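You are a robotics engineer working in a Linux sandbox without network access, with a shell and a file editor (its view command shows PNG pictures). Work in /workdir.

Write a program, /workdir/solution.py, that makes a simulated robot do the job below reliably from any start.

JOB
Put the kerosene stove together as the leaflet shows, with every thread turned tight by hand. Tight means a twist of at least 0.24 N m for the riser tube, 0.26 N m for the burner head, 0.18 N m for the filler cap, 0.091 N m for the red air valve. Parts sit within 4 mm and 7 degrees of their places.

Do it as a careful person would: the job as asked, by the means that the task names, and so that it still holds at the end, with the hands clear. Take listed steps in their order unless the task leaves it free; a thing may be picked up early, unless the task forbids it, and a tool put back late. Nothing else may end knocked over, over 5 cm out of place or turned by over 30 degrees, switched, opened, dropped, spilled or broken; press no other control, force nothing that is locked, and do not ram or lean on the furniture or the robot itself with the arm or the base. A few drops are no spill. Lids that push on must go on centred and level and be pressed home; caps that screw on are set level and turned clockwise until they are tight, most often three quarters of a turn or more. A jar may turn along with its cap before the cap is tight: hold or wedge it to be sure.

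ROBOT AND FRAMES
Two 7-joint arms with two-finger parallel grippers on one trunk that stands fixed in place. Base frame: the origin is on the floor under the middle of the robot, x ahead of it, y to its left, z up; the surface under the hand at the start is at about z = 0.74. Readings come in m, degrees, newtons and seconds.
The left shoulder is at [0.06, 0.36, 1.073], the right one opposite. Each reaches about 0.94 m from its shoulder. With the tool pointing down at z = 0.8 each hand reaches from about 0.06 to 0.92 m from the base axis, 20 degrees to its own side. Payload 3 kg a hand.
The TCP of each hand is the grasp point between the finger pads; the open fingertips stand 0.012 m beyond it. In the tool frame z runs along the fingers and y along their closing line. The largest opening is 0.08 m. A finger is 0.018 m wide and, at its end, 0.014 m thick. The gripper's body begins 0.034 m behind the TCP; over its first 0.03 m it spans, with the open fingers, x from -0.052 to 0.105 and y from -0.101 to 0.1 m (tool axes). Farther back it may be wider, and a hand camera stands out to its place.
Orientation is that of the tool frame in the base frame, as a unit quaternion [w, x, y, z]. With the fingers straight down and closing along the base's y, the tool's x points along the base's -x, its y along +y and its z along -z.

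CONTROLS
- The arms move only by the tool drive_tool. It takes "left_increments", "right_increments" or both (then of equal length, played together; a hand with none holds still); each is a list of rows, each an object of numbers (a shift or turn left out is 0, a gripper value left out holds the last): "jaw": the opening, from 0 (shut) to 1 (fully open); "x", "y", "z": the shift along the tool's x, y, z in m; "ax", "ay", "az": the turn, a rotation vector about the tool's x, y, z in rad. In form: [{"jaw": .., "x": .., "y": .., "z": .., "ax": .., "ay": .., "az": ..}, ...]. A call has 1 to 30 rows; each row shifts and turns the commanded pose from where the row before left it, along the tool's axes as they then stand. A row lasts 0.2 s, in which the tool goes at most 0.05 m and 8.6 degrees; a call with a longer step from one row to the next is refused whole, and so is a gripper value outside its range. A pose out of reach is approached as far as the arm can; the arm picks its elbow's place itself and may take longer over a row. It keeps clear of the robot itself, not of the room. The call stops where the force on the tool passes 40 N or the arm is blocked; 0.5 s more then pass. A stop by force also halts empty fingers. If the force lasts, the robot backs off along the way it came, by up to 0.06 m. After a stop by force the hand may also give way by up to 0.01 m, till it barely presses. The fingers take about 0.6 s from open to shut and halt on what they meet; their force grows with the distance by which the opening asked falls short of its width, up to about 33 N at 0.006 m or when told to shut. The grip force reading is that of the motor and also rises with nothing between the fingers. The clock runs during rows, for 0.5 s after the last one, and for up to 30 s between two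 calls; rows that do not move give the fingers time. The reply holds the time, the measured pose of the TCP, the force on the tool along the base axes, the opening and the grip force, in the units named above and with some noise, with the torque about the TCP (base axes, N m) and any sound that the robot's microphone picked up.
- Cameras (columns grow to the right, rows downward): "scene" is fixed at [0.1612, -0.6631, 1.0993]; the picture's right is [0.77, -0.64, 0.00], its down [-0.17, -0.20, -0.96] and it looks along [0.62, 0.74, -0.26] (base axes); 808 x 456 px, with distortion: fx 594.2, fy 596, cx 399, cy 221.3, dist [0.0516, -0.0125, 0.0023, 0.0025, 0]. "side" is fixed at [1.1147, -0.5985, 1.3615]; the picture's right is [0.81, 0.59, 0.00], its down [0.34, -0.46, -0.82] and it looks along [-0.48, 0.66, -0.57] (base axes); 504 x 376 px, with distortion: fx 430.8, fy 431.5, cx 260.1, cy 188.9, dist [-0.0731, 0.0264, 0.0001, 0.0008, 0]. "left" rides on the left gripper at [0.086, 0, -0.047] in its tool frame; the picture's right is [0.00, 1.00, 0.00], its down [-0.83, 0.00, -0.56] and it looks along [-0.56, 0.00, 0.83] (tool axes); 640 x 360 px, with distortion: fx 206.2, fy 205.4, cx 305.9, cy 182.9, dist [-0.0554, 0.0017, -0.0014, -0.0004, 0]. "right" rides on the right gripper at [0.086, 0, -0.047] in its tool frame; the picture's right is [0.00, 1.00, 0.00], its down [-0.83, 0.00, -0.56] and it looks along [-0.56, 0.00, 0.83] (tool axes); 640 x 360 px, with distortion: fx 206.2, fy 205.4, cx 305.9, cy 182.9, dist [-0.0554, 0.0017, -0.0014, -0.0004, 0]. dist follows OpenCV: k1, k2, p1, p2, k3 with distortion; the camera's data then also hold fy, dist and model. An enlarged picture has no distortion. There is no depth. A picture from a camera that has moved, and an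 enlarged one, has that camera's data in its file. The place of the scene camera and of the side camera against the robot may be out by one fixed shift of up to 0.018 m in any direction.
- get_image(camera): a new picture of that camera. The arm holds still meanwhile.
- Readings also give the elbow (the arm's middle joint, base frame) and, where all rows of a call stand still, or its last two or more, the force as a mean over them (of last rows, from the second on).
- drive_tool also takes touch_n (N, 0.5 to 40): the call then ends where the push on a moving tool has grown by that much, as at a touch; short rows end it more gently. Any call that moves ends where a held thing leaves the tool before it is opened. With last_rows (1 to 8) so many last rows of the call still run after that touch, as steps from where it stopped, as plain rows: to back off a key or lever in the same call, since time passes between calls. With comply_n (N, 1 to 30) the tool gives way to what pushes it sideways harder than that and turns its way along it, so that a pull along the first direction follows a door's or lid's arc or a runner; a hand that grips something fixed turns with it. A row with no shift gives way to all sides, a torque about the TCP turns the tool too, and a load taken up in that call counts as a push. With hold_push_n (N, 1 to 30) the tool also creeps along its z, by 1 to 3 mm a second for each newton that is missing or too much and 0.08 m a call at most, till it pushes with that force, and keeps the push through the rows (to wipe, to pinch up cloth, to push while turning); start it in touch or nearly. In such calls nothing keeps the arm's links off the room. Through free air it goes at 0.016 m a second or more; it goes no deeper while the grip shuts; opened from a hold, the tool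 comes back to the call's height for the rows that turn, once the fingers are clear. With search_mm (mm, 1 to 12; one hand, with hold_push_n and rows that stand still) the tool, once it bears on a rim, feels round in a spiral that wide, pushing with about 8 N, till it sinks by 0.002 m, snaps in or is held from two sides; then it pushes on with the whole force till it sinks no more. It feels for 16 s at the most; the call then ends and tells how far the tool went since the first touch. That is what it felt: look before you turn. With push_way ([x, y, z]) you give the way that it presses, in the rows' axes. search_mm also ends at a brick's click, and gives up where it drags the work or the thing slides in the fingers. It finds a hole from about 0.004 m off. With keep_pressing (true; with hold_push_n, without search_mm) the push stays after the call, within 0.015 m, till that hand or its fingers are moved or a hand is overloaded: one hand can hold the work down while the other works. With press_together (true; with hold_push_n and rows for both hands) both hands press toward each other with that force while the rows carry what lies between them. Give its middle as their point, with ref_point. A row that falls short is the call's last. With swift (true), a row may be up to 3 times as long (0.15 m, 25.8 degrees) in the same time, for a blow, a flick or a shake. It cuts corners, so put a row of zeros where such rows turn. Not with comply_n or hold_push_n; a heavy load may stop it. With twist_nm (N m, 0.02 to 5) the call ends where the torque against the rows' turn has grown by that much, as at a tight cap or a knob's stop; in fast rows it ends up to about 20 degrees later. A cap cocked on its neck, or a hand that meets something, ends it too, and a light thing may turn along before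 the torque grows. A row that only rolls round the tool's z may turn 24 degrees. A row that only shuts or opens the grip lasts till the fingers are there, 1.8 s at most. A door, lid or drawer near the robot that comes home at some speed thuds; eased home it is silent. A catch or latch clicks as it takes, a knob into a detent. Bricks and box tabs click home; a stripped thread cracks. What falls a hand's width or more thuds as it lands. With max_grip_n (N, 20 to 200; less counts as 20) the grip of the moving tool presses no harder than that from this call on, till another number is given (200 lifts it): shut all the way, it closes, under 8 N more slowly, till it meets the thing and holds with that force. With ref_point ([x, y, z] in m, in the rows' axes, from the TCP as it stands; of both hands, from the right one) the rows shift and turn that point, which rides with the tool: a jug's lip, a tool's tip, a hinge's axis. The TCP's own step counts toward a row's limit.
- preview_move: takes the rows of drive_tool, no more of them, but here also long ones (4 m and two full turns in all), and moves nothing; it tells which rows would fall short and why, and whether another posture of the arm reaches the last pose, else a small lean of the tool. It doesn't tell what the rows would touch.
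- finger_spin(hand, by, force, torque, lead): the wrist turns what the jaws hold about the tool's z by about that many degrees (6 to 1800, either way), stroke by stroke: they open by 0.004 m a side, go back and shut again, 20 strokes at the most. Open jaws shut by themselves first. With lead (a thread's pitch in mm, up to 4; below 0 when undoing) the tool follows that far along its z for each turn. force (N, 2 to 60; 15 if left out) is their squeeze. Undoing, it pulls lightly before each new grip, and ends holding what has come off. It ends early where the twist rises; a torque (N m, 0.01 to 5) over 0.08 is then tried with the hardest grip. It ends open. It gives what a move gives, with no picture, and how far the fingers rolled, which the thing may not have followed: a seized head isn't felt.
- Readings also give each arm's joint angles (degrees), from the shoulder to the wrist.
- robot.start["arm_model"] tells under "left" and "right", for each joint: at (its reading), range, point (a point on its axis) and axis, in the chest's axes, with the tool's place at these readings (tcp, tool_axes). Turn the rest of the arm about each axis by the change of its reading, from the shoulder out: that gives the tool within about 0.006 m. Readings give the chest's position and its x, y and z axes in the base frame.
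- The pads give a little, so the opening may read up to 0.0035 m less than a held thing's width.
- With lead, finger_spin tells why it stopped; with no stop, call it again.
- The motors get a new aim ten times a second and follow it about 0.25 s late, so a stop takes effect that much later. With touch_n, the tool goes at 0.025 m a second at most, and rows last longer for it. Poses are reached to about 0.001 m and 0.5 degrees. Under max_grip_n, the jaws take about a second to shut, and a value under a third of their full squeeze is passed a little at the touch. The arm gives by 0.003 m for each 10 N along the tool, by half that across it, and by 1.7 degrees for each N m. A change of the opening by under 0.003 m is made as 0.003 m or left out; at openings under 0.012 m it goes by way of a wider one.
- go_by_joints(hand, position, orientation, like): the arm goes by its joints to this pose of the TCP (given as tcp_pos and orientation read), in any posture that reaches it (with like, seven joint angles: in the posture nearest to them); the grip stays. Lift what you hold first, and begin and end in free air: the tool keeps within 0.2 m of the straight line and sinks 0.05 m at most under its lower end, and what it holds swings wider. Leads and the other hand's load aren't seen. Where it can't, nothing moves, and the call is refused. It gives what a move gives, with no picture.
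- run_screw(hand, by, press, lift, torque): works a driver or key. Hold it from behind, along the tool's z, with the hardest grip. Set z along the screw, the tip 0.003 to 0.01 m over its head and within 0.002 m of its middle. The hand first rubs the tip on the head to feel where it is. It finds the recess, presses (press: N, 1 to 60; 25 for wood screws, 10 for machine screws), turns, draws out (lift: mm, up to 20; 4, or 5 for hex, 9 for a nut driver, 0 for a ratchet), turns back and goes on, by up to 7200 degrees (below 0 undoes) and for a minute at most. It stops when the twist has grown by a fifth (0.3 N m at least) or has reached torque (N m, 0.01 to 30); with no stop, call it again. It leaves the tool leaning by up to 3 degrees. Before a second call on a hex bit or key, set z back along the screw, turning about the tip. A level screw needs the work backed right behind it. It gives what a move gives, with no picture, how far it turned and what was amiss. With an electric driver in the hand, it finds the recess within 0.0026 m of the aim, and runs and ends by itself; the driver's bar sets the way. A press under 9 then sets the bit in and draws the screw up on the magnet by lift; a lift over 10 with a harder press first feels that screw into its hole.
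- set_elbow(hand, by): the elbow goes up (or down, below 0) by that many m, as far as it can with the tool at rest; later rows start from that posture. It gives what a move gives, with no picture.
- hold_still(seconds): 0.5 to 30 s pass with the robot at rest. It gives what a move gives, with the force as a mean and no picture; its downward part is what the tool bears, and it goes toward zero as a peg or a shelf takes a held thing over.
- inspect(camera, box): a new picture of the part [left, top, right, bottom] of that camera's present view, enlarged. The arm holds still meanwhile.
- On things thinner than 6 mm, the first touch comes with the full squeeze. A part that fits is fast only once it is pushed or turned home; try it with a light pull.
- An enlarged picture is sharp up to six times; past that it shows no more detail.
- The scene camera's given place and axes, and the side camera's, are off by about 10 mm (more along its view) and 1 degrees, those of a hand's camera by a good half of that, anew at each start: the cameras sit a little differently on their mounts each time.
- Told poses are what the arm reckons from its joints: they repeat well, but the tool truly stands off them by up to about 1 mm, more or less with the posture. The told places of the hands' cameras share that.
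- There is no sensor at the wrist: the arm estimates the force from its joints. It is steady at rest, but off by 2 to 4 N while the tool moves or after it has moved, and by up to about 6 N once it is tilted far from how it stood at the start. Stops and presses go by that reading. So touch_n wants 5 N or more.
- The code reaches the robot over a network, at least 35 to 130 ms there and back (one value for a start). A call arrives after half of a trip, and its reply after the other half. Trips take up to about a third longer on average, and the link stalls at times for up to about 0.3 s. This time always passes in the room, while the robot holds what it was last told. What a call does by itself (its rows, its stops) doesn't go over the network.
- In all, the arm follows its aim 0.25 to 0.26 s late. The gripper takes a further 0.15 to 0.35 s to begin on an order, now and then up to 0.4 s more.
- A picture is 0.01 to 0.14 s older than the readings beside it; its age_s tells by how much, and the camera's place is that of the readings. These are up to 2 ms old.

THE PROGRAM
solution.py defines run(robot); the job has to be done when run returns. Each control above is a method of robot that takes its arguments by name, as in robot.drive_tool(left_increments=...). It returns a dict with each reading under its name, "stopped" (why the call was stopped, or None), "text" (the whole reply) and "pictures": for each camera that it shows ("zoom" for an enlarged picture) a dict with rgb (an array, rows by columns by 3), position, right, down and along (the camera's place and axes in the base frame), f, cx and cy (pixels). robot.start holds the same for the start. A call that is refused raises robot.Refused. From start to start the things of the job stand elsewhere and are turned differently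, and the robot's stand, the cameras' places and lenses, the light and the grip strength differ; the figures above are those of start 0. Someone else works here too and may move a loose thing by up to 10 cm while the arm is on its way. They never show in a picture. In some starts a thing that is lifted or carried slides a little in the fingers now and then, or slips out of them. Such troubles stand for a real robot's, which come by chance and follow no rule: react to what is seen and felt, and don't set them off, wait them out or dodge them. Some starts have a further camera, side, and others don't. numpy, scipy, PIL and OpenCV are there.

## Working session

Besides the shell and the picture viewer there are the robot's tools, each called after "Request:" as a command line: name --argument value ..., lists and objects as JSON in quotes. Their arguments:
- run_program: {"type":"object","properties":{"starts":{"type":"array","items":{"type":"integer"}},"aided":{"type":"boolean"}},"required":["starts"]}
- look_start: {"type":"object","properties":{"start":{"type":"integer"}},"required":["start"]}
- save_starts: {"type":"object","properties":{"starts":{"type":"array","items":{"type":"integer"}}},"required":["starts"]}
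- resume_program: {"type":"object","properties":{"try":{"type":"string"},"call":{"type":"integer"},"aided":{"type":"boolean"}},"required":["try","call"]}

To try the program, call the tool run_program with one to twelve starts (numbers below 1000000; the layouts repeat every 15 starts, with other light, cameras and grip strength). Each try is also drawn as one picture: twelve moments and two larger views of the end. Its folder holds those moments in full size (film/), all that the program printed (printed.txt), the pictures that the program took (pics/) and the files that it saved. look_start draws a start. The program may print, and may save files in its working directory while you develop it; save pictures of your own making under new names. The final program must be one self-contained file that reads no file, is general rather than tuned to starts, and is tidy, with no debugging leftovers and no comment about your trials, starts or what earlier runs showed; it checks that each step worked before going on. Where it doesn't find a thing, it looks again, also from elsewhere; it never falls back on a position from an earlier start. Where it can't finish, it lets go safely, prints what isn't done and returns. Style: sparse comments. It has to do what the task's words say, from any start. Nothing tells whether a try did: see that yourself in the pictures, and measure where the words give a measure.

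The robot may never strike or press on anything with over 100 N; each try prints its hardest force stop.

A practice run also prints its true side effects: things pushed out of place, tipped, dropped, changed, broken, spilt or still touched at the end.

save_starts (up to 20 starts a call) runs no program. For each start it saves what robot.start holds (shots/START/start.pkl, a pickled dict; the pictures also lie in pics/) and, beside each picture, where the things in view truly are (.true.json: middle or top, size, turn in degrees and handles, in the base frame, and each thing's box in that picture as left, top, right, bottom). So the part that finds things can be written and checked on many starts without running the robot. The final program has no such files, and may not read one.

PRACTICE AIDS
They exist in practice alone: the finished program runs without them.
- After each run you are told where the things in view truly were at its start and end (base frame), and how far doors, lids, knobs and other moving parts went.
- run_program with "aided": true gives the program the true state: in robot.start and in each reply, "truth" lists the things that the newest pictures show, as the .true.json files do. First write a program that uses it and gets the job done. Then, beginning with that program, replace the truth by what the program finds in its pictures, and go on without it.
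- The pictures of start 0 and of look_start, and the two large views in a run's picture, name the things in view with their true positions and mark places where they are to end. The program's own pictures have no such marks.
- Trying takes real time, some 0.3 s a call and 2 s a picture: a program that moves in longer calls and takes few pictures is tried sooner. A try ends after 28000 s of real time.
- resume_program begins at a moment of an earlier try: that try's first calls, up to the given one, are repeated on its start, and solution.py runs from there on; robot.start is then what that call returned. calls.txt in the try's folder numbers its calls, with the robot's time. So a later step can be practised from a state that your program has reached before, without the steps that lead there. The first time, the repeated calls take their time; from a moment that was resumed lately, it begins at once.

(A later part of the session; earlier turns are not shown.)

```bash
cd /workdir; cat src/h_plan.py src/g_world.py
```

```text
# ---------------------------------------------------------------- choosing grasps and ways

TURNS = np.arange(24) * 15 * DEG
PAD_MIDDLE, PAD_HALF = 3.2 * MM, 7.8 * MM
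STAND_OFF = 0.07
BERTHS = np.array([1, 2.5, 4.5, 9, 16, 26]) * MM
HAND = ((slice(0, 6), 4 * MM, 0), (slice(6, 11), 10 * MM, 2), (slice(11, 13), 14 * MM, 3))  # boxes, spacing of points, berth
MARGINS = np.concatenate([[BERTHS[berth]] * (boxes.stop - boxes.start) for boxes, _, berth in HAND])

Grasp = collections.namedtuple('Grasp', 'cost G width pitch kind')
Transfer = collections.namedtuple('Transfer', 'cost arm grasp source goal pick place', defaults=[None] * 6)
NO_TRANSFER = Transfer(np.inf)


def ajar(width):
    return min(width + 12 * MM, FULL_OPENING)


def backing(T):
    """The way in which the open hand comes to a pose and leaves it."""
    return unit(EZ - T[..., :3, 2])


def over_table(tools, opening):
    """How far the hand is above the table, beyond its margins."""
    boxes, up = hand_boxes(opening), tools[..., 2, :3]
    lowest = up @ boxes.mean(2).T - np.abs(up) @ np.ptp(boxes, axis=2).T / 2
    return tools[..., 2, 3] - TABLE + (lowest - MARGINS).min(-1)


@functools.lru_cache(32)
def hand_points(opening):
    return [np.concatenate([block('grey', *box).cloud(step) for box in hand_boxes(opening)[boxes] / MM]) for boxes, step, _ in HAND]


class Relief:
    """Height maps of the table with what is on it, widened by each of the berths."""
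    CELL, CORNER, SHAPE = 2 * MM, (0.3, -0.9), (500, 900)

    def __init__(self, cloud):
        heights = np.full(self.SHAPE, TABLE, np.float32)
        np.maximum.at(heights.reshape(-1), self.cells(*cloud.T[:2]), cloud[:, 2].astype(np.float32))
        heights = cv2.morphologyEx(heights, cv2.MORPH_CLOSE, np.ones((7, 7), np.uint8))
        self.maps = [cv2.dilate(heights, disc(round(b / self.CELL))).ravel() + np.float32(b) for b in BERTHS]

    def cells(self, x, y):
        i, j = (np.clip(((v - c) / self.CELL).astype(np.int32), 0, n - 1) for v, c, n in zip((x, y), self.CORNER, self.SHAPE))
        return i * self.SHAPE[1] + j

    def gaps(self, poses, points, berths):
        """For each berth and pose, the least height of the points over the map."""
        x, y, z = np.float32(poses[:, :3]).transpose(1, 0, 2) @ np.float32(np.c_[points, np.ones(len(points))].T)
        cells = self.cells(x, y)
        return np.array([(z - self.maps[b][cells]).min(1) for b in berths])

    def hand_gap(self, tools, opening, berth=0):
        return np.min([self.gaps(tools, points, [max(least, berth)])[0]
                       for points, (*_, least) in zip(hand_points(round(opening, 3)), HAND)], 0)

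    def crowding(self, tools, opening):
        """A cost for how near the hand is to things; infinite where it touches."""
        cost = np.zeros(len(tools))
        for points, (*_, least) in zip(hand_points(round(opening, 3)), HAND):
            gaps = self.gaps(tools, points, range(least, least + 3))
            cost += np.where(gaps[0] < 0, np.inf, [0.3, 0.12] @ np.clip(-gaps[1:] / (3 * MM), 0, 1))
        return cost

    def forearm_gap(self, points):
        return (points[..., 2] - self.maps[4][self.cells(points[..., 0], points[..., 1])]).min(-1)


@functools.lru_cache(None)
def grasps(model, grips):
    """Ways to hold a thing, best first. G is the tool's pose in the thing's frame."""
    out = []
    for rank, (low, high, width, *place) in enumerate(grips):
        frame = spin(place[0] * DEG) @ pose([place[1] * MM, place[2] * MM, 0]) if place else EYE
        cloud = apply(inv(frame), model.cloud)
        boxes = hand_boxes(width * MM + 1.6 * MM) + np.r_[[0.5 * MM] * 6, MARGINS[6:]][:, None, None] * [-1, 1]
        line = np.linspace(low, high, int(high - low) * 2) * MM
        most = {TANK: 10, BLOCK: 30, PAN_RING: 40}.get(model, 180)
        for pitch, e, h in itertools.product(np.arange(-most, most + 1, 10) * DEG, np.array([0, 3, -3, 5, -5, 7, -7, 8.6, -8.6]) * MM,
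                                             np.arange(high + 8, max(low - 4, high - 32), -1.5) * MM):
            if e and not 25 * DEG < abs(pitch) < 155 * DEG:
                continue
            G = pose([e, 0, h], aimed(0, pitch))
            reach = np.abs((line[:, None] * EZ - G[:3, 3]) @ G[:3, :3]).max(1)
            length = (reach < PAD_HALF).sum() * 0.5
            G = G @ lift(-PAD_MIDDLE)
            if length < min(4, 0.7 * (high - low)):
                continue
            x, y, z = apply(inv(G), cloud).T
            if not any(((x > x0) & (x < x1) & (y > y0) & (y < y1) & (z > z0) & (z < z1)).any() for (x0, x1), (y0, y1), (z0, z1) in boxes):
                cost = (4 / length + 0.5 * (reach.min() / PAD_HALF) ** 2 + abs(pitch) + 25 * abs(e) + 0.3 * rank * (not place)
                        + 3 * abs(h - high * MM))
                out += [Grasp(cost, frame @ spin(a) @ G, width * MM, pitch, (rank, a, pitch)) for a in (0, np.pi)[:1 + bool(place)]]
    return sorted(out, key=lambda g: g.cost)


class Site:
    """Poses of a thing, to be taken from or put at. `way`: the direction in which it leaves them."""

    def __init__(self, poses, relief, way=EZ, costs=0.0):
        self.poses, self.relief, self.way = np.array(poses), relief, way
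        self.costs = costs + np.zeros(len(poses))
        self.rated = {}

    def off_table(self, some):
        """For each grasp and pose, whether the hand points down and clears the table."""
        tools, widths = self.poses @ np.array([g.G for g in some])[:, None], np.array([g.width for g in some])
        out = tools[..., 2, 2] < -0.45
        for width in set(widths):
            out[widths == width] &= over_table(tools[widths == width], ajar(width)) > 0.7 * MM
        return out

    def rate(self, arm, some):
        """For each grasp and pose, the cost of the arm's holding the thing there, and its posture."""
        new = [g for g in some if (arm, id(g)) not in self.rated]
        if new:
            tools = self.poses @ np.array([g.G for g in new])[:, None]
            costs = np.where(self.off_table(new) & arm.chain.may_reach(tools), self.costs, np.inf)
            for g, T, cost in zip(new, tools, costs):
                k = np.flatnonzero(np.isfinite(cost))
                cost[k] += self.relief.crowding(T[k], ajar(g.width))
                for ways in (backing(T), np.tile(self.way, (len(T), 1)))[:1 + (self.way[2] < 0.99)]:
                    for back in (0.025, STAND_OFF):
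                        k = np.flatnonzero(np.isfinite(cost))
                        cost[k[self.relief.hand_gap(shifted(T[k], back * ways[k]), ajar(g.width)) < 0]] = np.inf
            q, free = np.zeros((*costs.shape, 7)), np.isfinite(costs)
            if free.any():
                q[free], ok = arm.chain.solve(tools[free])
                ok &= arm.chain.follow(shifted(tools[free], 0.04 * self.way), q[free], 8)[1]
                ok &= self.relief.forearm_gap(arm.chain.forearm(q[free])) > 0
                costs[free] += np.where(ok, 0.5 * arm.chain.strain(q[free]), np.inf)
            self.rated.update({(arm, id(g)): rating for g, rating in zip(new, zip(costs, q))})
        return [np.array(column) for column in zip(*(self.rated[arm, id(g)] for g in some))]


def spun(thing, T):
    """The poses in which a thing looks just as it does in T."""
    if thing.model.folds:
        return [T]
    return [T @ spin(heading(T[2, :2]) * (abs(T[2, 2]) < 0.95) + a) for a in TURNS]


def shortlist(thing, *sites):
    """Of each kind of grasp that clears the table at the sites, the best one and the shallowest one."""
    kinds, some = collections.defaultdict(list), grasps(thing.model, thing.grips)
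    for site in sites:
        some = list(itertools.compress(some, site.off_table(some).any(1))) if some else []
    for g in some:
        kinds[g.kind].append(g)
    depth = lambda g: g.G[:3, 3] @ g.G[:3, 2] + 4 * MM * g.cost
    return list({id(g): g for kind in kinds.values() for g in (kind[0], min(kind, key=depth))}.values())


def transfers(arms, thing, source, goal=None):
    """For each of the source's poses, the cheapest way to take the thing from there to the goal; NO_TRANSFER if none."""
    best, listed = [NO_TRANSFER] * len(source.poses), shortlist(thing, source, goal or source)
    for arm in arms if listed else ():
        some = list(itertools.compress(listed, np.isfinite(source.rate(arm, listed)[0]).any(1)))
        if some:
            (picks, q_pick), (places, q_place) = source.rate(arm, some), (goal or source).rate(arm, some)
            costs = picks + ([g.cost for g in some] + places.min(1) + thing.doubts(arm, some))[:, None]
            for i, k in enumerate(costs.argmin(0)):
                j = places[k].argmin()
                if costs[k, i] < best[i].cost:
                    best[i] = Transfer(costs[k, i], arm, some[k], source.poses[i], (goal or source).poses[j], q_pick[k, i], q_place[k, j])
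    return best


def cheapest(options):
    """The option of the least cost, or None."""
    return min((o for o in options if o and np.isfinite(o.cost)), key=lambda o: o.cost, default=None)


def room_for(transfer):
    """Points that the hand and the forearm pass in taking a thing."""
    T = transfer.source @ transfer.grasp.G
    points = np.concatenate([apply(T, np.concatenate(hand_points(ajar(transfer.grasp.width)))),
                             transfer.arm.chain.forearm(transfer.pick[None])[0]])
    return underside(np.concatenate([points + backing(T) * back for back in (0, 0.025, STAND_OFF)]))


def underside(points):
    points = points[points[:, 2].argsort()]
    return points[np.unique(np.round(points[:, :2] / (7 * MM)), axis=0, return_index=True)[1]]


def resting(thing, rest, spot, tilt=0.0):
    """Poses in which the thing stands at the spot, or from which it drops into that rest; in pairs that look alike."""
    poses = [rot(EX * tilt) @ rest[:3, :3] @ rot(EZ * (a + (not thing.model.folds) * np.pi / 2)) for a in (0, np.pi)]
    poses = [pose(-R @ thing.model.centre * [1, 1, 0] - EZ * (thing.model.cloud @ R[2]).min(), R) for R in poses]
    return [pose(spot) @ spin(a) @ T for a in TURNS for T in poses]


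def way_gaps(arm, a, b, relief, load, berth):
    """The least gap at each point of the way from posture a to b. `load`: points of what the hand holds."""
    count = int(np.abs((b - a) * [1, 1, 1, 1, 0.5, 0.5, 0.25]).max() / (0.6 * DEG)) + 2
    q = np.linspace(a, b, count)
    tools = arm.chain.forward(q)[0]
    return np.min([relief.hand_gap(tools, arm.opening, berth), relief.gaps(tools, load, [berth])[0],
                   relief.forearm_gap(arm.chain.forearm(q))], 0)


def raised(arm, q, level, relief, load):
    """A posture about over q at that level, with a free way between them; q itself if there is none."""
    T = arm.chain.forward(q[None])[0][0]
    inward = unit((arm.chain.shoulder - T[:3, 3]) * [1, 1, 0])
    asides = [inward * d for d in (0, 0.02, 0.05, 0.09)] + [bearing(a) * 0.04 for a in TURNS[::3]]
    goals = np.array([shifted(T, EZ * (level - T[2, 3]) + aside) for aside in asides])
    found, ok = arm.chain.follow(goals, np.tile(q, (len(goals), 1)))
    for top in found[ok]:
        gaps = way_gaps(arm, q, top, relief, load, 0)
        if gaps.min() > min(gaps[0] - 2 * MM, 0):
            return top
    return q


def route(arm, q, relief, load):
    """Postures that lead to q: up, across and down, no higher than need be."""
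    level = arm.chain.forward(np.array([arm.q, q]))[0][:, 2, 3].max()
    for berth, rise in itertools.product((4, 2), (0, 0.025, 0.05, 0.08, 0.12, 0.17, 0.23, 0.3)):
        a, b = (raised(arm, end, level + rise, relief, load) for end in (arm.q, q))
        if way_gaps(arm, a, b, relief, load, berth).min() > 0:
            return [a, b, q]
    raise Mishap('there is no free way for the arm')


# ---------------------------------------------------------------- what is on the table

class Thing:
    """`grips`: the stretches of its axis where the pads may hold it, as (from, to, width) in mm and, for a thing
    that is not round, the turn of the grip in degrees and its x and y."""

    def __init__(self, name, model, *grips, topples=True):
        self.name, self.model, self.grips = name, model, grips
        self.rests = sorted(model.rests, key=lambda T: -T[2, 2]) if topples else [EYE]
        self.local = None  # its pose in the room or, where it has one, on its base
        self.base = None
        self.certainty = 0.0
        self.failures = collections.Counter()  # by hand and kind of grasp

    @property
    def T(self):
        if self.base is None:
            return self.local
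        return None if self.base.T is None else self.base.T @ self.local

    @T.setter
    def T(self, T):
        self.local = T if self.base is None else inv(self.base.T) @ T

    @property
    def fitted(self):
        return self.base is not None and self.base.model is TANK

    def attach(self, base):
        T, self.base = self.T, base
        self.T = T

    def doubts(self, arm, grasps):
        return np.array([0.6 * self.failures[arm.side, g.kind] for g in grasps])

    def rolled(self, poses):
        """The valve rolls on its hub until a wing dips to the table. Its pose is kept as if the wings were level."""
        rolls = (0, -8, 8, -16, 16) if self.model is VALVE else (0,)
        return [T @ spin(a * DEG) for T in poses for a in rolls]

    def at_rest(self, T):
        """The pose with the roll taken out that a lying thing may have about its axis."""
        if abs(T[2, 2]) > 0.5:
            return T
        return T @ spin(wrap(heading(T[2, :2]) - np.pi / 2, np.pi))

    @property
    def middle(self):
        return apply(self.T, self.model.centre)

    @property
    def upright(self):
        return self.T[2, 2] > np.cos(12 * DEG)


class World:
    def __init__(self):
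        self.tank = Thing('tank', TANK, *((78.8, 88.8, 28, a, 0, 0) for a in range(0, 180, 15)), topples=False)
        self.strainer = Thing('strainer', STRAINER, (14, 23, 21))
        self.filler_cap = Thing('filler cap', FILLER_CAP, (0, 22.5, 32.7))
        self.valve = Thing('air valve', VALVE, (0, 9, 11.6, 0, 0, 0), (8.8, 13, 27.7, 90, 0, 0))
        self.plunger = Thing('plunger', PLUNGER, (52.2, 61.8, 18.9), (32, 40.1, 24))
        self.riser = Thing('riser tube', RISER, (0.7, 26.2, 25.8))
        self.cup = Thing('spirit cup', SPIRIT_CUP, (0, 12, 50.2))
        self.burner = Thing('burner head', BURNER, (33, 42.5, 47.1), (30, 33, 58.2), (44, 48.5, 31))
        self.inner_cap = Thing('inner flame cap', INNER_CAP, (0, 13.6, 21))
        self.outer_cap = Thing('outer flame cap', OUTER_CAP, (0, 25.4, 39.4))
        self.guard = Thing('wind guard', WIND_GUARD, (0, 33.3, 57.4))
        self.guard.rests = self.guard.rests[:2]  # it looks the same upside down
        self.legs = [Thing(f'leg {k + 1}', LEG, (70, 146, 9.2)) for k in range(3)]
        self.ring = Thing('pan ring', PAN_RING, *((0, 9.6, 18.8, a, 0, 69.1) for a in range(30, 390, 60)))
        self.block = Thing('block', BLOCK, *((6, 26.5, 60, 0, x, 0) for x in (35, 60, 85, 110)), topples=False)
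        self.leaflet = Thing('leaflet', LEAFLET, topples=False)
        self.things = [self.leaflet, self.block, self.tank, self.strainer, self.filler_cap, self.valve, self.plunger, self.riser,
                       self.cup, self.burner, self.inner_cap, self.outer_cap, self.guard, *self.legs, self.ring]
        for leg, slot in zip(self.legs, SLOTS):
            leg.base, leg.local = self.block, slot
        self.top = np.zeros((0, 2))  # outline of the table's top, as far as it has been seen
        self.leaflet_views, self.leaflet_votes = [], 0.0

    def known(self, *skip):
        return [t for t in self.things if t.T is not None and t not in skip]

    def missing(self):
        return [t for t in self.things if t.local is None]

    def solids(self, *skip):
        return [(t.model, t.T) for t in self.known(*skip)]

    def cloud(self, *skip):
        return np.concatenate([np.zeros((0, 3))] + [apply(T, model.cloud) for model, T in self.solids(*skip)])

    def stove(self, *skip):
        """The tank and the parts on it as one model."""
        parts = [t for t in self.things if t.fitted and t not in skip]
        return Model(*TANK.solids, *(s.moved(t.local) for t in parts for s in t.model.solids), folds=1) if parts else TANK

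    def group(self, *things):
        """The things with all that stands on them."""
        return [t for t in self.things if t in things or t.base in things]

    def inset(self, points):
        """How far the points are inside the table's edges."""
        planes = ConvexHull(self.top).equations
        return -(np.asarray(points)[..., :2] @ planes[:, :2].T + planes[:, 2]).max(-1)

    def forget(self, thing):
        thing.base = thing.local = None

    def table_in(self, view):
        """Masks of a whole picture: the bare table, and all within its outline."""
        table = view.likeness('table') > 0.25
        _, labels, stats, _ = cv2.connectedComponentsWithStats(cv2.erode(np.uint8(table), np.ones((3, 3), np.uint8)))
        sure = np.isin(labels, 1 + np.flatnonzero(stats[1:, cv2.CC_STAT_AREA] > 2500))
        if not sure.any():
            return table, sure
        rim = cv2.convexHull(np.int32(np.argwhere(sure)[:, ::-1]))[:, 0]
        seen = view.on_level(rim, TABLE)[:, :2]
        self.top = np.r_[self.top, seen[norm(seen - view.eye[:2]) < 0.7]]
        return table, cv2.fillConvexPoly(np.zeros(table.shape, np.uint8), rim, 1) > 0

    def find_leaflet(self, view):
        """Adds the picture to the evidence for where the leaflet leans: paper on the board, table at its foot."""
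        table, area = self.table_in(view)
        free = ~grown(covered(view, view.blinds), 3)
        paper = (view.likeness('paper') * area - 1.5 * table) * free
        board = np.array([(s * 0.19, y, s * 0.265) for s in (0.02, 0.06, 0.12, 0.2, 0.3, 0.45) for y in np.linspace(-0.2, 0.2, 11)])
        foot = board[:11] * EY - 0.008 * EX
        places, yaws = grid([0.12, 0.4, 0], 0.01) + [1.0, 0, TABLE], np.arange(-33, 34, 3) * DEG
        self.leaflet_views.append(view)
        self.leaflet_votes += np.array([lookup(view, paper, apply(spin(a), board) + places[:, None]).sum(1)
                                        + 2 * lookup(view, table * free, apply(spin(a), foot) + places[:, None]).sum(1) for a in yaws])
        a, p = np.unravel_index(self.leaflet_votes.argmax(), self.leaflet_votes.shape)
        if self.leaflet_votes[a, p] > 28:
            slack = [0.01, 0.01, 1e-4, 1e-4, 1e-4, 0.04]
            self.leaflet.T = refine(self.leaflet_views, LEAFLET, pose(places[p]) @ spin(yaws[a]), slack, widths=(4, 3, 2, 1.3))[0]
        dbg('leaflet', self.leaflet_votes[a, p], places[p], yaws[a] / DEG, self.leaflet.T is not None and (self.leaflet.T[:3, 3] / MM, heading(self.leaflet.T[:3, 0]) / DEG))  #D

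    def blobs(self, view):
        """Patches of a whole picture that are neither table nor a known thing, largest first."""
        table, area = self.table_in(view)
        strange = area & ~table & ~grown(covered(view, self.solids() + view.blinds, 2), 4)
        count, labels = cv2.connectedComponents(cv2.morphologyEx(np.uint8(strange), cv2.MORPH_OPEN, np.ones((3, 3), np.uint8)))
        out = []
        for k in range(1, count):
            points = view.on_level(np.argwhere(labels == k)[:, ::-1], TABLE + 0.01)
            middle = np.median(points, 0)
            size = len(points) * view.pixel_size(middle) ** 2
            if size > 70 * MM ** 2 and norm(middle - view.eye) < 0.62:
                out.append((size, points))
        return [points for _, points in sorted(out, key=lambda b: -b[0])]

    def recognise(self, view, blob, things):
        """Which of the things the blob is: a list of (certainty, thing, pose), best first."""
        others = self.solids()
        known = covered(view, others + view.blinds, 4) > 0
        near = np.zeros(known.shape, np.uint8)
        for pixel in np.round(view.project(blob[::len(blob) // 3000 + 1])).astype(int):
            cv2.circle(near, tuple(map(int, pixel)), int(5 * MM / view.pixel_size(blob.mean(0))) + 2, 1, -1)
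        odd = (1 - view.likeness('table')) * near * ~known
        gains = {p: view.likeness(p) * odd for p in PAINTS}
        total = max(odd.sum(), 1.0)
        models = {thing: self.stove() if thing is self.tank else thing.model for thing in things}
        rough = [(*self.match_colours(view, blob, model, rest, gains, known), thing, model) for thing, model in models.items()
                 if max(gains[s.paint].sum() for s in model.solids) > 0.15 * total for rest in thing.rests]
        rough.sort(key=lambda r: -r[0])
        out = []
        for gain, guesses, thing, model in rough[:6]:
            if gain > max(0.45 * rough[0][0], 0):
                reach, tilt = max(4 * MM, 0.07 * model.radius), (0.05 if thing is self.tank else 0.015)
                slack = [reach, reach, 1.5 * MM, tilt, tilt, 0.15]
                T, edges = locate([view], model, thing.rolled(guesses), [reach, reach, 0], slack, others)
                share, colours = colour_fit(view, model, T, others)
                points, _, area = sample(view, model, T)
                explains = min(lookup(view, odd, points).sum() * area / total, 1.0)
                if edges > 0.25 and colours > 0.4 and share > 0.45:
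                    out.append((edges + 0.5 * colours + 0.7 * explains + 0.06 * (T[2, 2] > 0.9), thing, thing.at_rest(T)))
        return sorted(out, key=lambda r: -r[0])

    @staticmethod
    def match_colours(view, blob, model, rest, gains, known):
        """Slides the model over the blob at all turns. Returns the best gain and the poses that come near it."""
        period = 2 * np.pi if abs(rest[2, 2]) < 0.99 else 2 * np.pi / model.folds if model.folds else 0
        rest = shifted(rest, -apply(rest, model.centre) * [1, 1, 0])
        spread = view.on_level(view.project(blob), TABLE + apply(rest, model.centre)[2])
        low, high = np.percentile(spread, [1, 99], axis=0)
        step = max(model.radius / 3.5, norm(high - low) / 25)
        found = []
        for yaw in np.arange(0, period, 12 * DEG) if period else [0.0]:
            T = pose([*(low + high)[:2] / 2, TABLE]) @ spin(yaw) @ rest
            points, paints, area = sample(view, model, T, 120)
            best, gain = np.zeros(3), 0.0
            for shifts in grid([*((high - low)[:2] / 2 + step), 0], step), grid([step, step, 0], step / 3.01):
                moved = points + (best + shifts)[:, None]
                scores = sum(lookup(view, gains[p], moved[:, paints == p]).sum(1) for p in set(paints))
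                scores = area * (scores - 0.35 * (~lookup(view, known, moved, True)).sum(1))
                best, gain = best + shifts[scores.argmax()], scores.max()
            found.append((gain, shifted(T, best)))
        best = max(gain for gain, _ in found)
        finer = np.arange(-5, 6, 2) * DEG if model.radius > 0.06 and period else [0.0]
        return best, [turned(T, EZ * a, apply(T, model.centre)) for gain, T in found if gain >= best - 0.2 * abs(best) for a in finer]

    def learn(self, view, blob):
        """Names the blob if it can. A better match takes a name over from a worse one."""
        loose = [t for t in self.things[1:] if not t.base and (t.T is None or t not in (self.tank, self.block, *self.legs))]
        for certainty, thing, T in self.recognise(view, blob, loose)[:1]:
            if certainty > (1.15 if thing.T is None else thing.certainty):
                thing.T, thing.certainty = T, certainty
                return thing
        return None
```

```bash
cd /workdir; cat src/f_arm.py src/b_models.py; cat dev/probe.py dev/t_job.py
```

```text
# ---------------------------------------------------------------- driving one arm

FULL_OPENING = 0.08


class Mishap(Exception):
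    """A step did not go as planned and has to be thought out again."""


def rows_to(start, goal, length, turn=7 * DEG, about=np.zeros(3)):
    """Rows from start to goal. The point `about` (tool frame) goes straight."""
    w = rotvec(start[:3, :3].T @ goal[:3, :3])
    count = int(max((norm(apply(goal - start, about)) + norm(np.cross(w, about))) / length, norm(w) / turn)) + 1
    path = between(start, goal, count, about)
    return [dict(zip(('x', 'y', 'z', 'ax', 'ay', 'az'), map(float, [*(inv(p) @ q)[:3, 3], *w / count])))
            for p, q in zip(path, path[1:])]


def pause(count):
    return [{'x': 0.0}] * count


class Arm:
    def __init__(self, robot, readings, side):
        self.robot, self.readings, self.side = robot, readings, side
        chest = pose(readings['chest position'], np.array(readings['chest axes']).T)
        self.chain = Chain(readings['arm_model'][side], chest)
        self.lens = readings['pictures'][side]
        self.mount, self.still = MOUNT, False
        self.table_tone = np.array([4.6, -0.29, -0.03])
        self.offset = np.zeros(3)  # from the told place of the tool to the one that its pictures give

    def call(self, control, **arguments):
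        try:
            reply = getattr(self.robot, control)(**arguments)
        except self.robot.Refused as refusal:
            raise Mishap(f'{control} was refused: {refusal}') from None
        self.readings.update(reply)
        self.still = control in ('get_image', 'inspect')
        return reply

    def read(self, name):
        return np.array(self.readings[f'{self.side}_{name}'], float)

    @property
    def T(self):
        return pose(self.read('tcp_pos') + self.offset, Rotation.from_quat(np.roll(self.read('orientation'), -1)).as_matrix())

    @property
    def q(self):
        return self.read('joint angles') * DEG

    @property
    def opening(self):
        return float(self.read('opening'))

    def drive(self, rows, **options):
        """Plays the rows; returns why they were stopped, if they were."""
        for k in range(0, len(rows), 30):
            stopped = self.call('drive_tool', **{f'{self.side}_increments': rows[k:k + 30]}, **options)['stopped']
            if stopped:
                return stopped
        return None

    def move(self, goal, length=0.03, turn=7 * DEG, about=np.zeros(3), wait=0, **options):
        return self.drive(rows_to(self.T, goal, length, turn, about) + pause(wait), **options)

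    def rest(self):
        if not self.still:
            self.drive(pause(3))

    def settle(self, goal, tolerance=0.3 * MM, about=np.zeros(3)):
        """Corrects the pose until the point `about` is where it should be."""
        for _ in range(4):
            if norm(apply(self.T, about) - apply(goal, about)) < tolerance and norm(rotvec(self.T[:3, :3].T @ goal[:3, :3])) < DEG:
                break
            self.move(goal, 0.01, about=about, wait=2)

    def go(self, goal, q):
        quaternion = np.roll(Rotation.from_matrix(goal[:3, :3]).as_quat(), 1)
        try:
            return self.call('go_by_joints', hand=self.side, position=(goal[:3, 3] - self.offset).tolist(),
                             orientation=quaternion.tolist(), like=(q / DEG).tolist())['stopped']
        except Mishap as refusal:
            dbg('REFUSED', refusal)  #D
            way = self.chain.forward(np.linspace(self.q, q, 5))[0]
            return self.drive([row for a, b in zip(way, way[1:]) for row in rows_to(a, b, 0.03)])

    def jaw(self, opening, **options):
        self.drive([{'jaw': float(np.clip(opening / FULL_OPENING, 0, 1))}], **options)

    def picture(self, points=None, margin=0.0):
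        """The whole view, or the part of it round the points."""
        if points is None:
            return self.view(self.call('get_image', camera=self.side)['pictures'][self.side])
        whole = View(self.lens, self.mount)
        whole.T = self.T @ self.mount
        pixels = np.clip(whole.project(points), 0, whole.size)
        span = np.ptp(pixels, axis=0) + 2 * margin / whole.pixel_size(np.mean(points, 0))
        size = whole.size * np.clip((span / whole.size).max(), 1 / 6, 1)
        corner = np.clip((pixels.min(0) + pixels.max(0) - size) / 2, 0, whole.size - size)
        box = [*map(float, corner), *map(float, corner + size)]
        return self.view(self.call('inspect', camera=self.side, box=box)['pictures']['zoom'])

    def view(self, picture):
        view = View(picture, self.mount)
        self.offset = view.tool[:3, 3] - self.read('tcp_pos')
        view.blinds = [(hand_in_view(round(self.opening, 4)), view.tool)]
        if 'dist' in picture and np.any(picture['dist']):
            teal = (view.tones[..., 1] < -0.16) & (np.abs(view.tones[..., 2] + 0.03) < 0.15)
            if teal.mean() > 0.08:
                self.table_tone = np.median(view.tones[teal], 0)
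        view.table_tone = self.table_tone
        return view

    def calibrate(self):
        """Finds how the camera sits on the hand, from pictures of the fingers."""
        for opening, reach, sides in ((0.04, 12 * MM, [0]), (FULL_OPENING, 2 * MM, [-1, 1])):
            self.jaw(opening)
            self.drive(pause(2))
            model = fingers(opening)
            views = [self.picture(apply(self.T, model.cloud[model.cloud[:, 1] * s >= 0]), reach + 2 * MM) for s in sides]
            for view in views:
                view.T, view.blinds = self.mount, []
            F, quality = locate(views, model, [EYE], np.array([1, 1, 2]) * reach, [reach] * 3 + [1.2 * DEG] * 3,
                                axes=MOUNT[:3, :3], tries=5)
            self.mount = inv(F) @ self.mount
        return quality > 0.33


# ---------------------------------------------------------------- the stove and the hand (mm)

TABLE = 0.74
SOCKETS = [pose(bearing(a * DEG) * 88.2 * MM) @ lift(75.6 * MM) for a in (30, 150, 270)]
NECK = pose(bearing(210 * DEG) * 54.2 * MM) @ lift(100.7 * MM)
PUMP = spin(330 * DEG) @ pose([83.4 * MM, 0, 111.1 * MM], rot(EY * 40 * DEG))
BOSS = lift(88.8 * MM)


def mouth(outer, inner, depth):
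    return [(outer, -0.6), (outer - 0.6, 0), (inner, 0), (inner, -depth), (0, -depth)]


def capped(radius, height, bevel):
    return [(radius, height - bevel), (radius - bevel, height)]


TANK = Model(
    Lathe('brass', [(0, 14), (75, 14), (77.7, 14.7), (79.3, 16.4), (79.9, 19), (79.9, 58.2), (79.2, 60.9), (77.4, 63.2),
                    (74.9, 64.9), (68, 69), (60, 72.8), (45, 76.6), (30, 79.6), (13, 81.3), (0, 81.5)]),
    Lathe('brass', [(0, -10), (14, -10), (14, 0), (4.55, 0), *capped(4.55, 10.9, 0.9), (0, 10.9)], BOSS),
    Lathe('brass', [(0, -35), (11.45, -35), *mouth(11.45, 7.66, 22)], NECK),
    Lathe('brass', [(0, -60), (10.4, -60), *mouth(10.4, 7.25, 38)], PUMP),
    *(Lathe('brass', [(0, -75.6), (9.6, -75.6), (9.6, -71.6), (8.45, -66.6), *mouth(8.45, 4.72, 28)], T) for T in SOCKETS),
    folds=1)
STRAINER = Model(
    Lathe('black', [(0, 0), (7.05, 0), (7.05, 14), (0, 14)]),
    Lathe('grey', [(0, 14), (10.5, 14), (10.5, 23), (7.5, 23), (7.5, 22.9), (0, 22.9)]))
FILLER_CAP = Model(
    Lathe('brass', [(12, 0), (16.35, 0), *capped(16.35, 24, 1.5), (2.35, 24), *capped(2.35, 32, 0.7), (0, 32), (0, 20), (12, 20)]))
VALVE = Model(
    Lathe('red', [(2.8, 0), (5.8, 0), (5.8, 9), (2.8, 9)]),
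    *(Convex('red', [(x, y, z) for y in (-1.75, 1.75) for x, z in ((4, 0.4), (13.8, 8.8), (13.9, 13), (9.1, 15.7), (4, 6.6))],
             spin(a)) for a in (0, np.pi)),
    folds=2)
PLUNGER = Model(
    Lathe('brown', [(0, 0), (5.3, 0), (6.85, 1.5), (6.85, 32), (0, 32)]),
    Lathe('brass', [(0, 32), (12, 32), (12, 40.1), (2.45, 40.1), (2.45, 50), (0, 50)]),
    Lathe('black', [(0, 50), (6.5, 50), (9.45, 52.2), (9.45, 61.8), (7, 65.1), (0, 65.1)]))
RISER = Model(
    Lathe('brass', [(5.1, 0), (12.2, 0), (12.9, 0.7), (12.9, 14.4), (12.3, 14.8), (12.9, 15.2), (12.9, 26.2), (3.9, 26.2),
                    *capped(3.9, 41.2, 1), (0, 41.2), (0, 14), (5.1, 14)]))
SPIRIT_CUP = Model(Lathe('copper', [(4.6, 0), (25.1, 0), (25.1, 12), (22.5, 12), (22.5, 2.9), (4.6, 2.9)]))
BURNER = Model(
    Lathe('brown', [(4.5, 0), (9.3, 0), (9.3, 30), (29.1, 30), (29.1, 33), (23.55, 33), *capped(23.55, 44, 1.5), (15.5, 44),
                    *capped(15.5, 50, 1.5), (0, 50), (0, 14), (4.5, 14)]),
    Lathe('brass', [(0, 50), (6.1, 50), *capped(6.1, 60, 1.2), (0, 60)]))
INNER_CAP = Model(Lathe('steel', [(6.8, 0), (10.5, 0), *capped(10.5, 15.1, 1.5), (0, 15.1), (0, 12), (6.8, 12)]))
OUTER_CAP = Model(Lathe('black', [(16.3, 0), (19.7, 0), *capped(19.7, 27, 1.55), (0, 27), (0, 24), (16.3, 24)]))
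WIND_GUARD = Model(Lathe('blue', [(25.2, 0), (28.7, 0), *capped(28.7, 33.9, 0.6), (25.2, 33.9)]))
LEG = Model(
    Lathe('steel', [(0, 0), (4.6, 0), (4.6, 146), (7.5, 149.8), (7.5, 153), (2.96, 153), (2.96, 158), (0.9, 162), (0, 162)]))
PAN_RING = Model(
    Lathe('black', [(60.1, 0), (78.1, 0), (78.1, 9.6), (60.1, 9.6)]),
    *(Lathe('black', [(4.3, 0), (12.9, 0), (12.9, 9.5), (4.3, 9.5)], pose(T[:3, 3] * [1, 1, 0])) for T in SOCKETS),
    *(block('black', (36.5, 76), (-2.9, 2.9), (2.3, 14.6), spin(a * DEG)) for a in (90, 210, 330)),
    folds=3)
SLOTS = [pose([x * MM, 0, 7 * MM]) for x in (-100, -55, -10)]
BLOCK = Model(
    block('wood', (-125, 125), (-30, 30), (0, 26.5)),
    *(Lathe('black', [(0, 26.4), (r, 26.4), (r, 26.6), (0, 26.6)], pose(EX * x * MM)) for x, r in ((35, 7.5), (92, 10.3))),
    folds=1)
LEAFLET = Model(
    Convex('paper', [(x, y, z) for y in (-210, 210) for x, z in ((0, 1.5), (2, 0), (191, 265), (193, 263.5))]),
    Convex('paper', [(x, y, z) for y in (-145, 145) for x, z in ((8, 0), (185, 0), (185, 2), (8, 2))]),
    folds=1)


def fingers(opening):
    """Both fingers in the tool's frame."""
    sections = ([(8.76, -6.57, 0, 9.41), (8.76, 8.42, 0, 9.41), (7.63, 9.55, 0, 9.41)],
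                [(8.79, -6.57, 9.41, 14.44), (8.79, 8.42, 9.41, 14.18), (7.66, 9.55, 9.41, 14.18)],
                [(8.87, -6.57, 7.71, 15.4), (10.69, -27, 19.48, 27.21)])
    return Model(*(Convex('black', [(s * x, y, z) for x, z, *ys in section for y in ys for s in (-1, 1)],
                          pose([0.92 * MM, 0, 0.2 * MM]) @ spin(a) @ pose(EY * opening / 2))
                   for section in sections for a in (0, np.pi)), folds=1)


# boxes round the hand, as x, y and z spans in the tool's frame
PALM = [((-23, 23), (-102, 102), (-60, -34)), ((-32, 32), (-104, 104), (-122, -60)), ((-53, -30), (-22, 22), (-83, -46))]
CAMERA_AND_WRIST = [((72, 107), (-14, 14), (-84, -48)), ((20, 80), (-7, 7), (-104, -64)),
                    ((-27, 27), (30, 98), (-158, -114)), ((-42, 42), (-42, 42), (-290, -114))]


def hand_boxes(opening):
    half = opening / 2 / MM
    finger = [((-9, 9), (half, half + 15), (-6, 12.5)), ((-10, 10), (half + 6, half + 21), (-17, -6)),
              ((-11, 11), (half + 12, half + 28), (-34, -17))]
    return np.array([*finger, *((x, (-y[1], -y[0]), z) for x, y, z in finger), *PALM, *CAMERA_AND_WRIST]) * MM


@functools.lru_cache(8)
def hand_in_view(opening):
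    """What of the hand hides things from its own camera."""
    return Model(*fingers(opening).solids, *(block('grey', *b) for b in [*hand_boxes(opening)[[2, 5]] / MM, PALM[0]]))


def _probe(self, *a):
    pass
Job.probe = _probe
_drive=Arm.call
def _stops(self,control,**k):
    r=_drive(self,control,**k); s=r.get('stopped')
    extra=[l for l in r['text'].split('\n') if re.search('sound|crack|thud|click|heard',l,re.I)]
    if extra or s and not re.search('torque grew|force on the tool changed',s): dbg('STOP',control,s,*extra)
    return r
Arm.call=_stops
def save(job,tag):
    w=job.world; os.makedirs('ck',exist_ok=True)
    st=dict(tag=tag,things=[(t.local,t.base and t.base.name,t.certainty) for t in w.things],top=w.top,tight=[t.name for t in job.finished],home=job.block_home,arm=job.arm.side,out=[a.side for a in job.out],
            arms={s:(a.mount,a.table_tone,a.offset,a.lens) for s,a in job.arms.items()},readings={k:v for k,v in job.arm.readings.items() if k not in('pictures','truth')},calls=CALLS[0])
    pickle.dump(st,open(f'ck/{CALLS[0]}.pkl','wb')); dbg('CHECKPOINT',tag)
_p = Job.persist
def _persist(s,task,*a,tries=0):
    if not s.held: save(s,task.__name__+' '+(a[0].part.name if a and isinstance(a[0],Step) else ''))
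    return _p(s,task,*a,tries=min(tries or 9,TRIES))
TRIES=4
Job.persist=_persist
_t=Job.tighten
def _tighten(s,step): save(s,'tighten '+step.part.name); return _t(s,step)
Job.tighten=_tighten
def load(robot,path):
    st=pickle.load(open(path,'rb')); CALLS[0]=st['calls']
    real=robot.start
    class Proxy:
        start=dict(st['readings'],pictures={s:v[3] for s,v in st['arms'].items()})
        def __getattr__(self,k): return getattr(robot,k)
    job=Job(Proxy()); w=job.world; by={t.name:t for t in w.things}
    for t,(local,base,c) in zip(w.things,st['things']): t.local,t.base,t.certainty=local,by.get(base),c
    w.top=st['top']; w.leaflet_views=[None]*4; job.finished={by[n] for n in st['tight']}; job.block_home=st['home']
    job.arm=job.arms[st['arm']]; job.out={job.arms[s] for s in st['out']}
    for s,(m,tone,off,_) in st['arms'].items(): a=job.arms[s]; a.mount,a.table_tone,a.offset=m,tone,off
    return job
def resume(robot,path,last=None):
    job=load(robot,path)
    for step in job.steps.values():
        if step.part not in job.finished and not job.persist(job.carry_out,step) or step.part.name==last: break
    else:
        if job.block_home is not None: job.persist(job.return_block)
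        job.persist(job.park)
    print([s.part.name for s in job.steps.values() if s.part not in job.finished])
exec(open('/workdir/dev/offline.py').read())
LOG=[]
def dbg(*a,**k):
    if a[0] in('make way','shift','MISHAP'): LOG.append(' '.join(str(x.round().astype(int).tolist() if isinstance(x,np.ndarray) else x) for x in a).replace("'",''))
print=lambda *a,_p=print,**k: _p(*a,**k) if k else None
def goto(self,q):
    arm=self.arm; load=apply(self.grip,self.held.model.cloud) if self.held else np.zeros((1,3))
    route(arm,q,Relief(self.world.cloud(self.held)),load); put(arm,q)
def put(arm,q):
    T=arm.chain.forward(q[None])[0][0]; r=arm.readings
    r[f'{arm.side}_joint angles']=q/DEG; r[f'{arm.side}_tcp_pos']=T[:3,3]; r[f'{arm.side}_orientation']=np.roll(Rotation.from_matrix(T[:3,:3]).as_quat(),1)
def amove(arm,goal,*a,**k):
    q,ok=arm.chain.follow(goal[None],arm.q[None]); put(arm,q[0])
Arm.move=amove; Arm.calibrate=lambda a:True
def jaw(arm,o): arm.readings[f'{arm.side}_opening']=o
Arm.jaw=jaw
def take(self,thing,tr):
    self.use(tr.arm); thing.T=tr.source; g=tr.source@tr.grasp.G
    self.reach(shifted(g,backing(g)*STAND_OFF),tr.pick); put(tr.arm,tr.pick); tr.arm.jaw(tr.grasp.width)
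    thing.attach(None); self.held,self.grasp,self.width,self.grip=thing,tr.grasp,tr.grasp.width,inv(tr.grasp.G); self.last=tr
def release(self,T):
    self.arm.move(T@inv(self.grip)); self.held.T=T; self.held=None; self.arm.jaw(ajar(self.width)); self.arm.move(shifted(self.arm.T,backing(self.arm.T)*STAND_OFF))
def set_down(self,goal,near):
    t=self.held; self.reach(shifted(goal@inv(self.grip),EZ*.03),near); release(self,goal)
    rest=min(t.rests,key=lambda T:abs(np.arccos(T[2,2])-np.arccos(np.clip(t.T[2,2],-1,1))))
    up=unit(t.T[2,:3]*[1,1,0] if abs(rest[2,2])<.99 else EX)*norm(rest[2,:2])+EZ*rest[2,2]
    T=turned(t.T,swing(t.T[:3,:3]@up,EZ),t.T[:3,3]); t.T=pose([*T[:2,3],TABLE+rest[2,3]],T[:3,:3])
    LOG.append(f'relay {t.name} {self.arm.side[0]}{self.last.cost:.1f} to {goal[:2,3].round(2)} tilt {np.arccos(np.clip(goal[2,2],-1,1))/DEG:.0f}')
def drag(self,thing,tr): self.take(thing,tr); release(self,tr.goal)
def place(self,step):
    tr=self.fetch(step); self.reach(tr.goal@lift(step.depth+.03)@inv(self.grip),tr.place); release(self,tr.goal@lift(-step.travel)); step.part.attach(self.world.tank)
    if tr.cost>1.5: LOG.append(f'({step.part.name} {tr.cost:.1f}/{tr.grasp.pitch/DEG:.0f})')
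def tighten(self,step):
    p,s=self.plan_strokes(step); self.use(p.arm); self.reach(shifted(p.source@p.grasp.G,EZ*.045),p.pick)
    if s<3: LOG.append(f'({step.part.name} stroke {s/DEG:.0f})')
Cell.travel=goto; Cell.take=take; Cell.set_down=set_down; Cell.drag=drag; Job.place=place; Job.tighten=tighten; Cell.survey=lambda *a:None
_p=Job.persist; Job.persist=lambda s,*a,tries=0:_p(s,*a,tries=2)
if __name__=='__main__':
  for n in map(int,sys.argv[1:]):
    job=make_job(n%15,n//15); t0=time.time(); LOG.clear()
    if n%15==6: job.world.tank.T=turned(job.world.tank.T,-EY*5*DEG,np.array([.551,0,.754]))
    job.work()
    print(n,'OK' if len(job.finished)==len(job.steps) else 'FAILED',round(time.time()-t0),'; '.join(LOG),flush=True)
```

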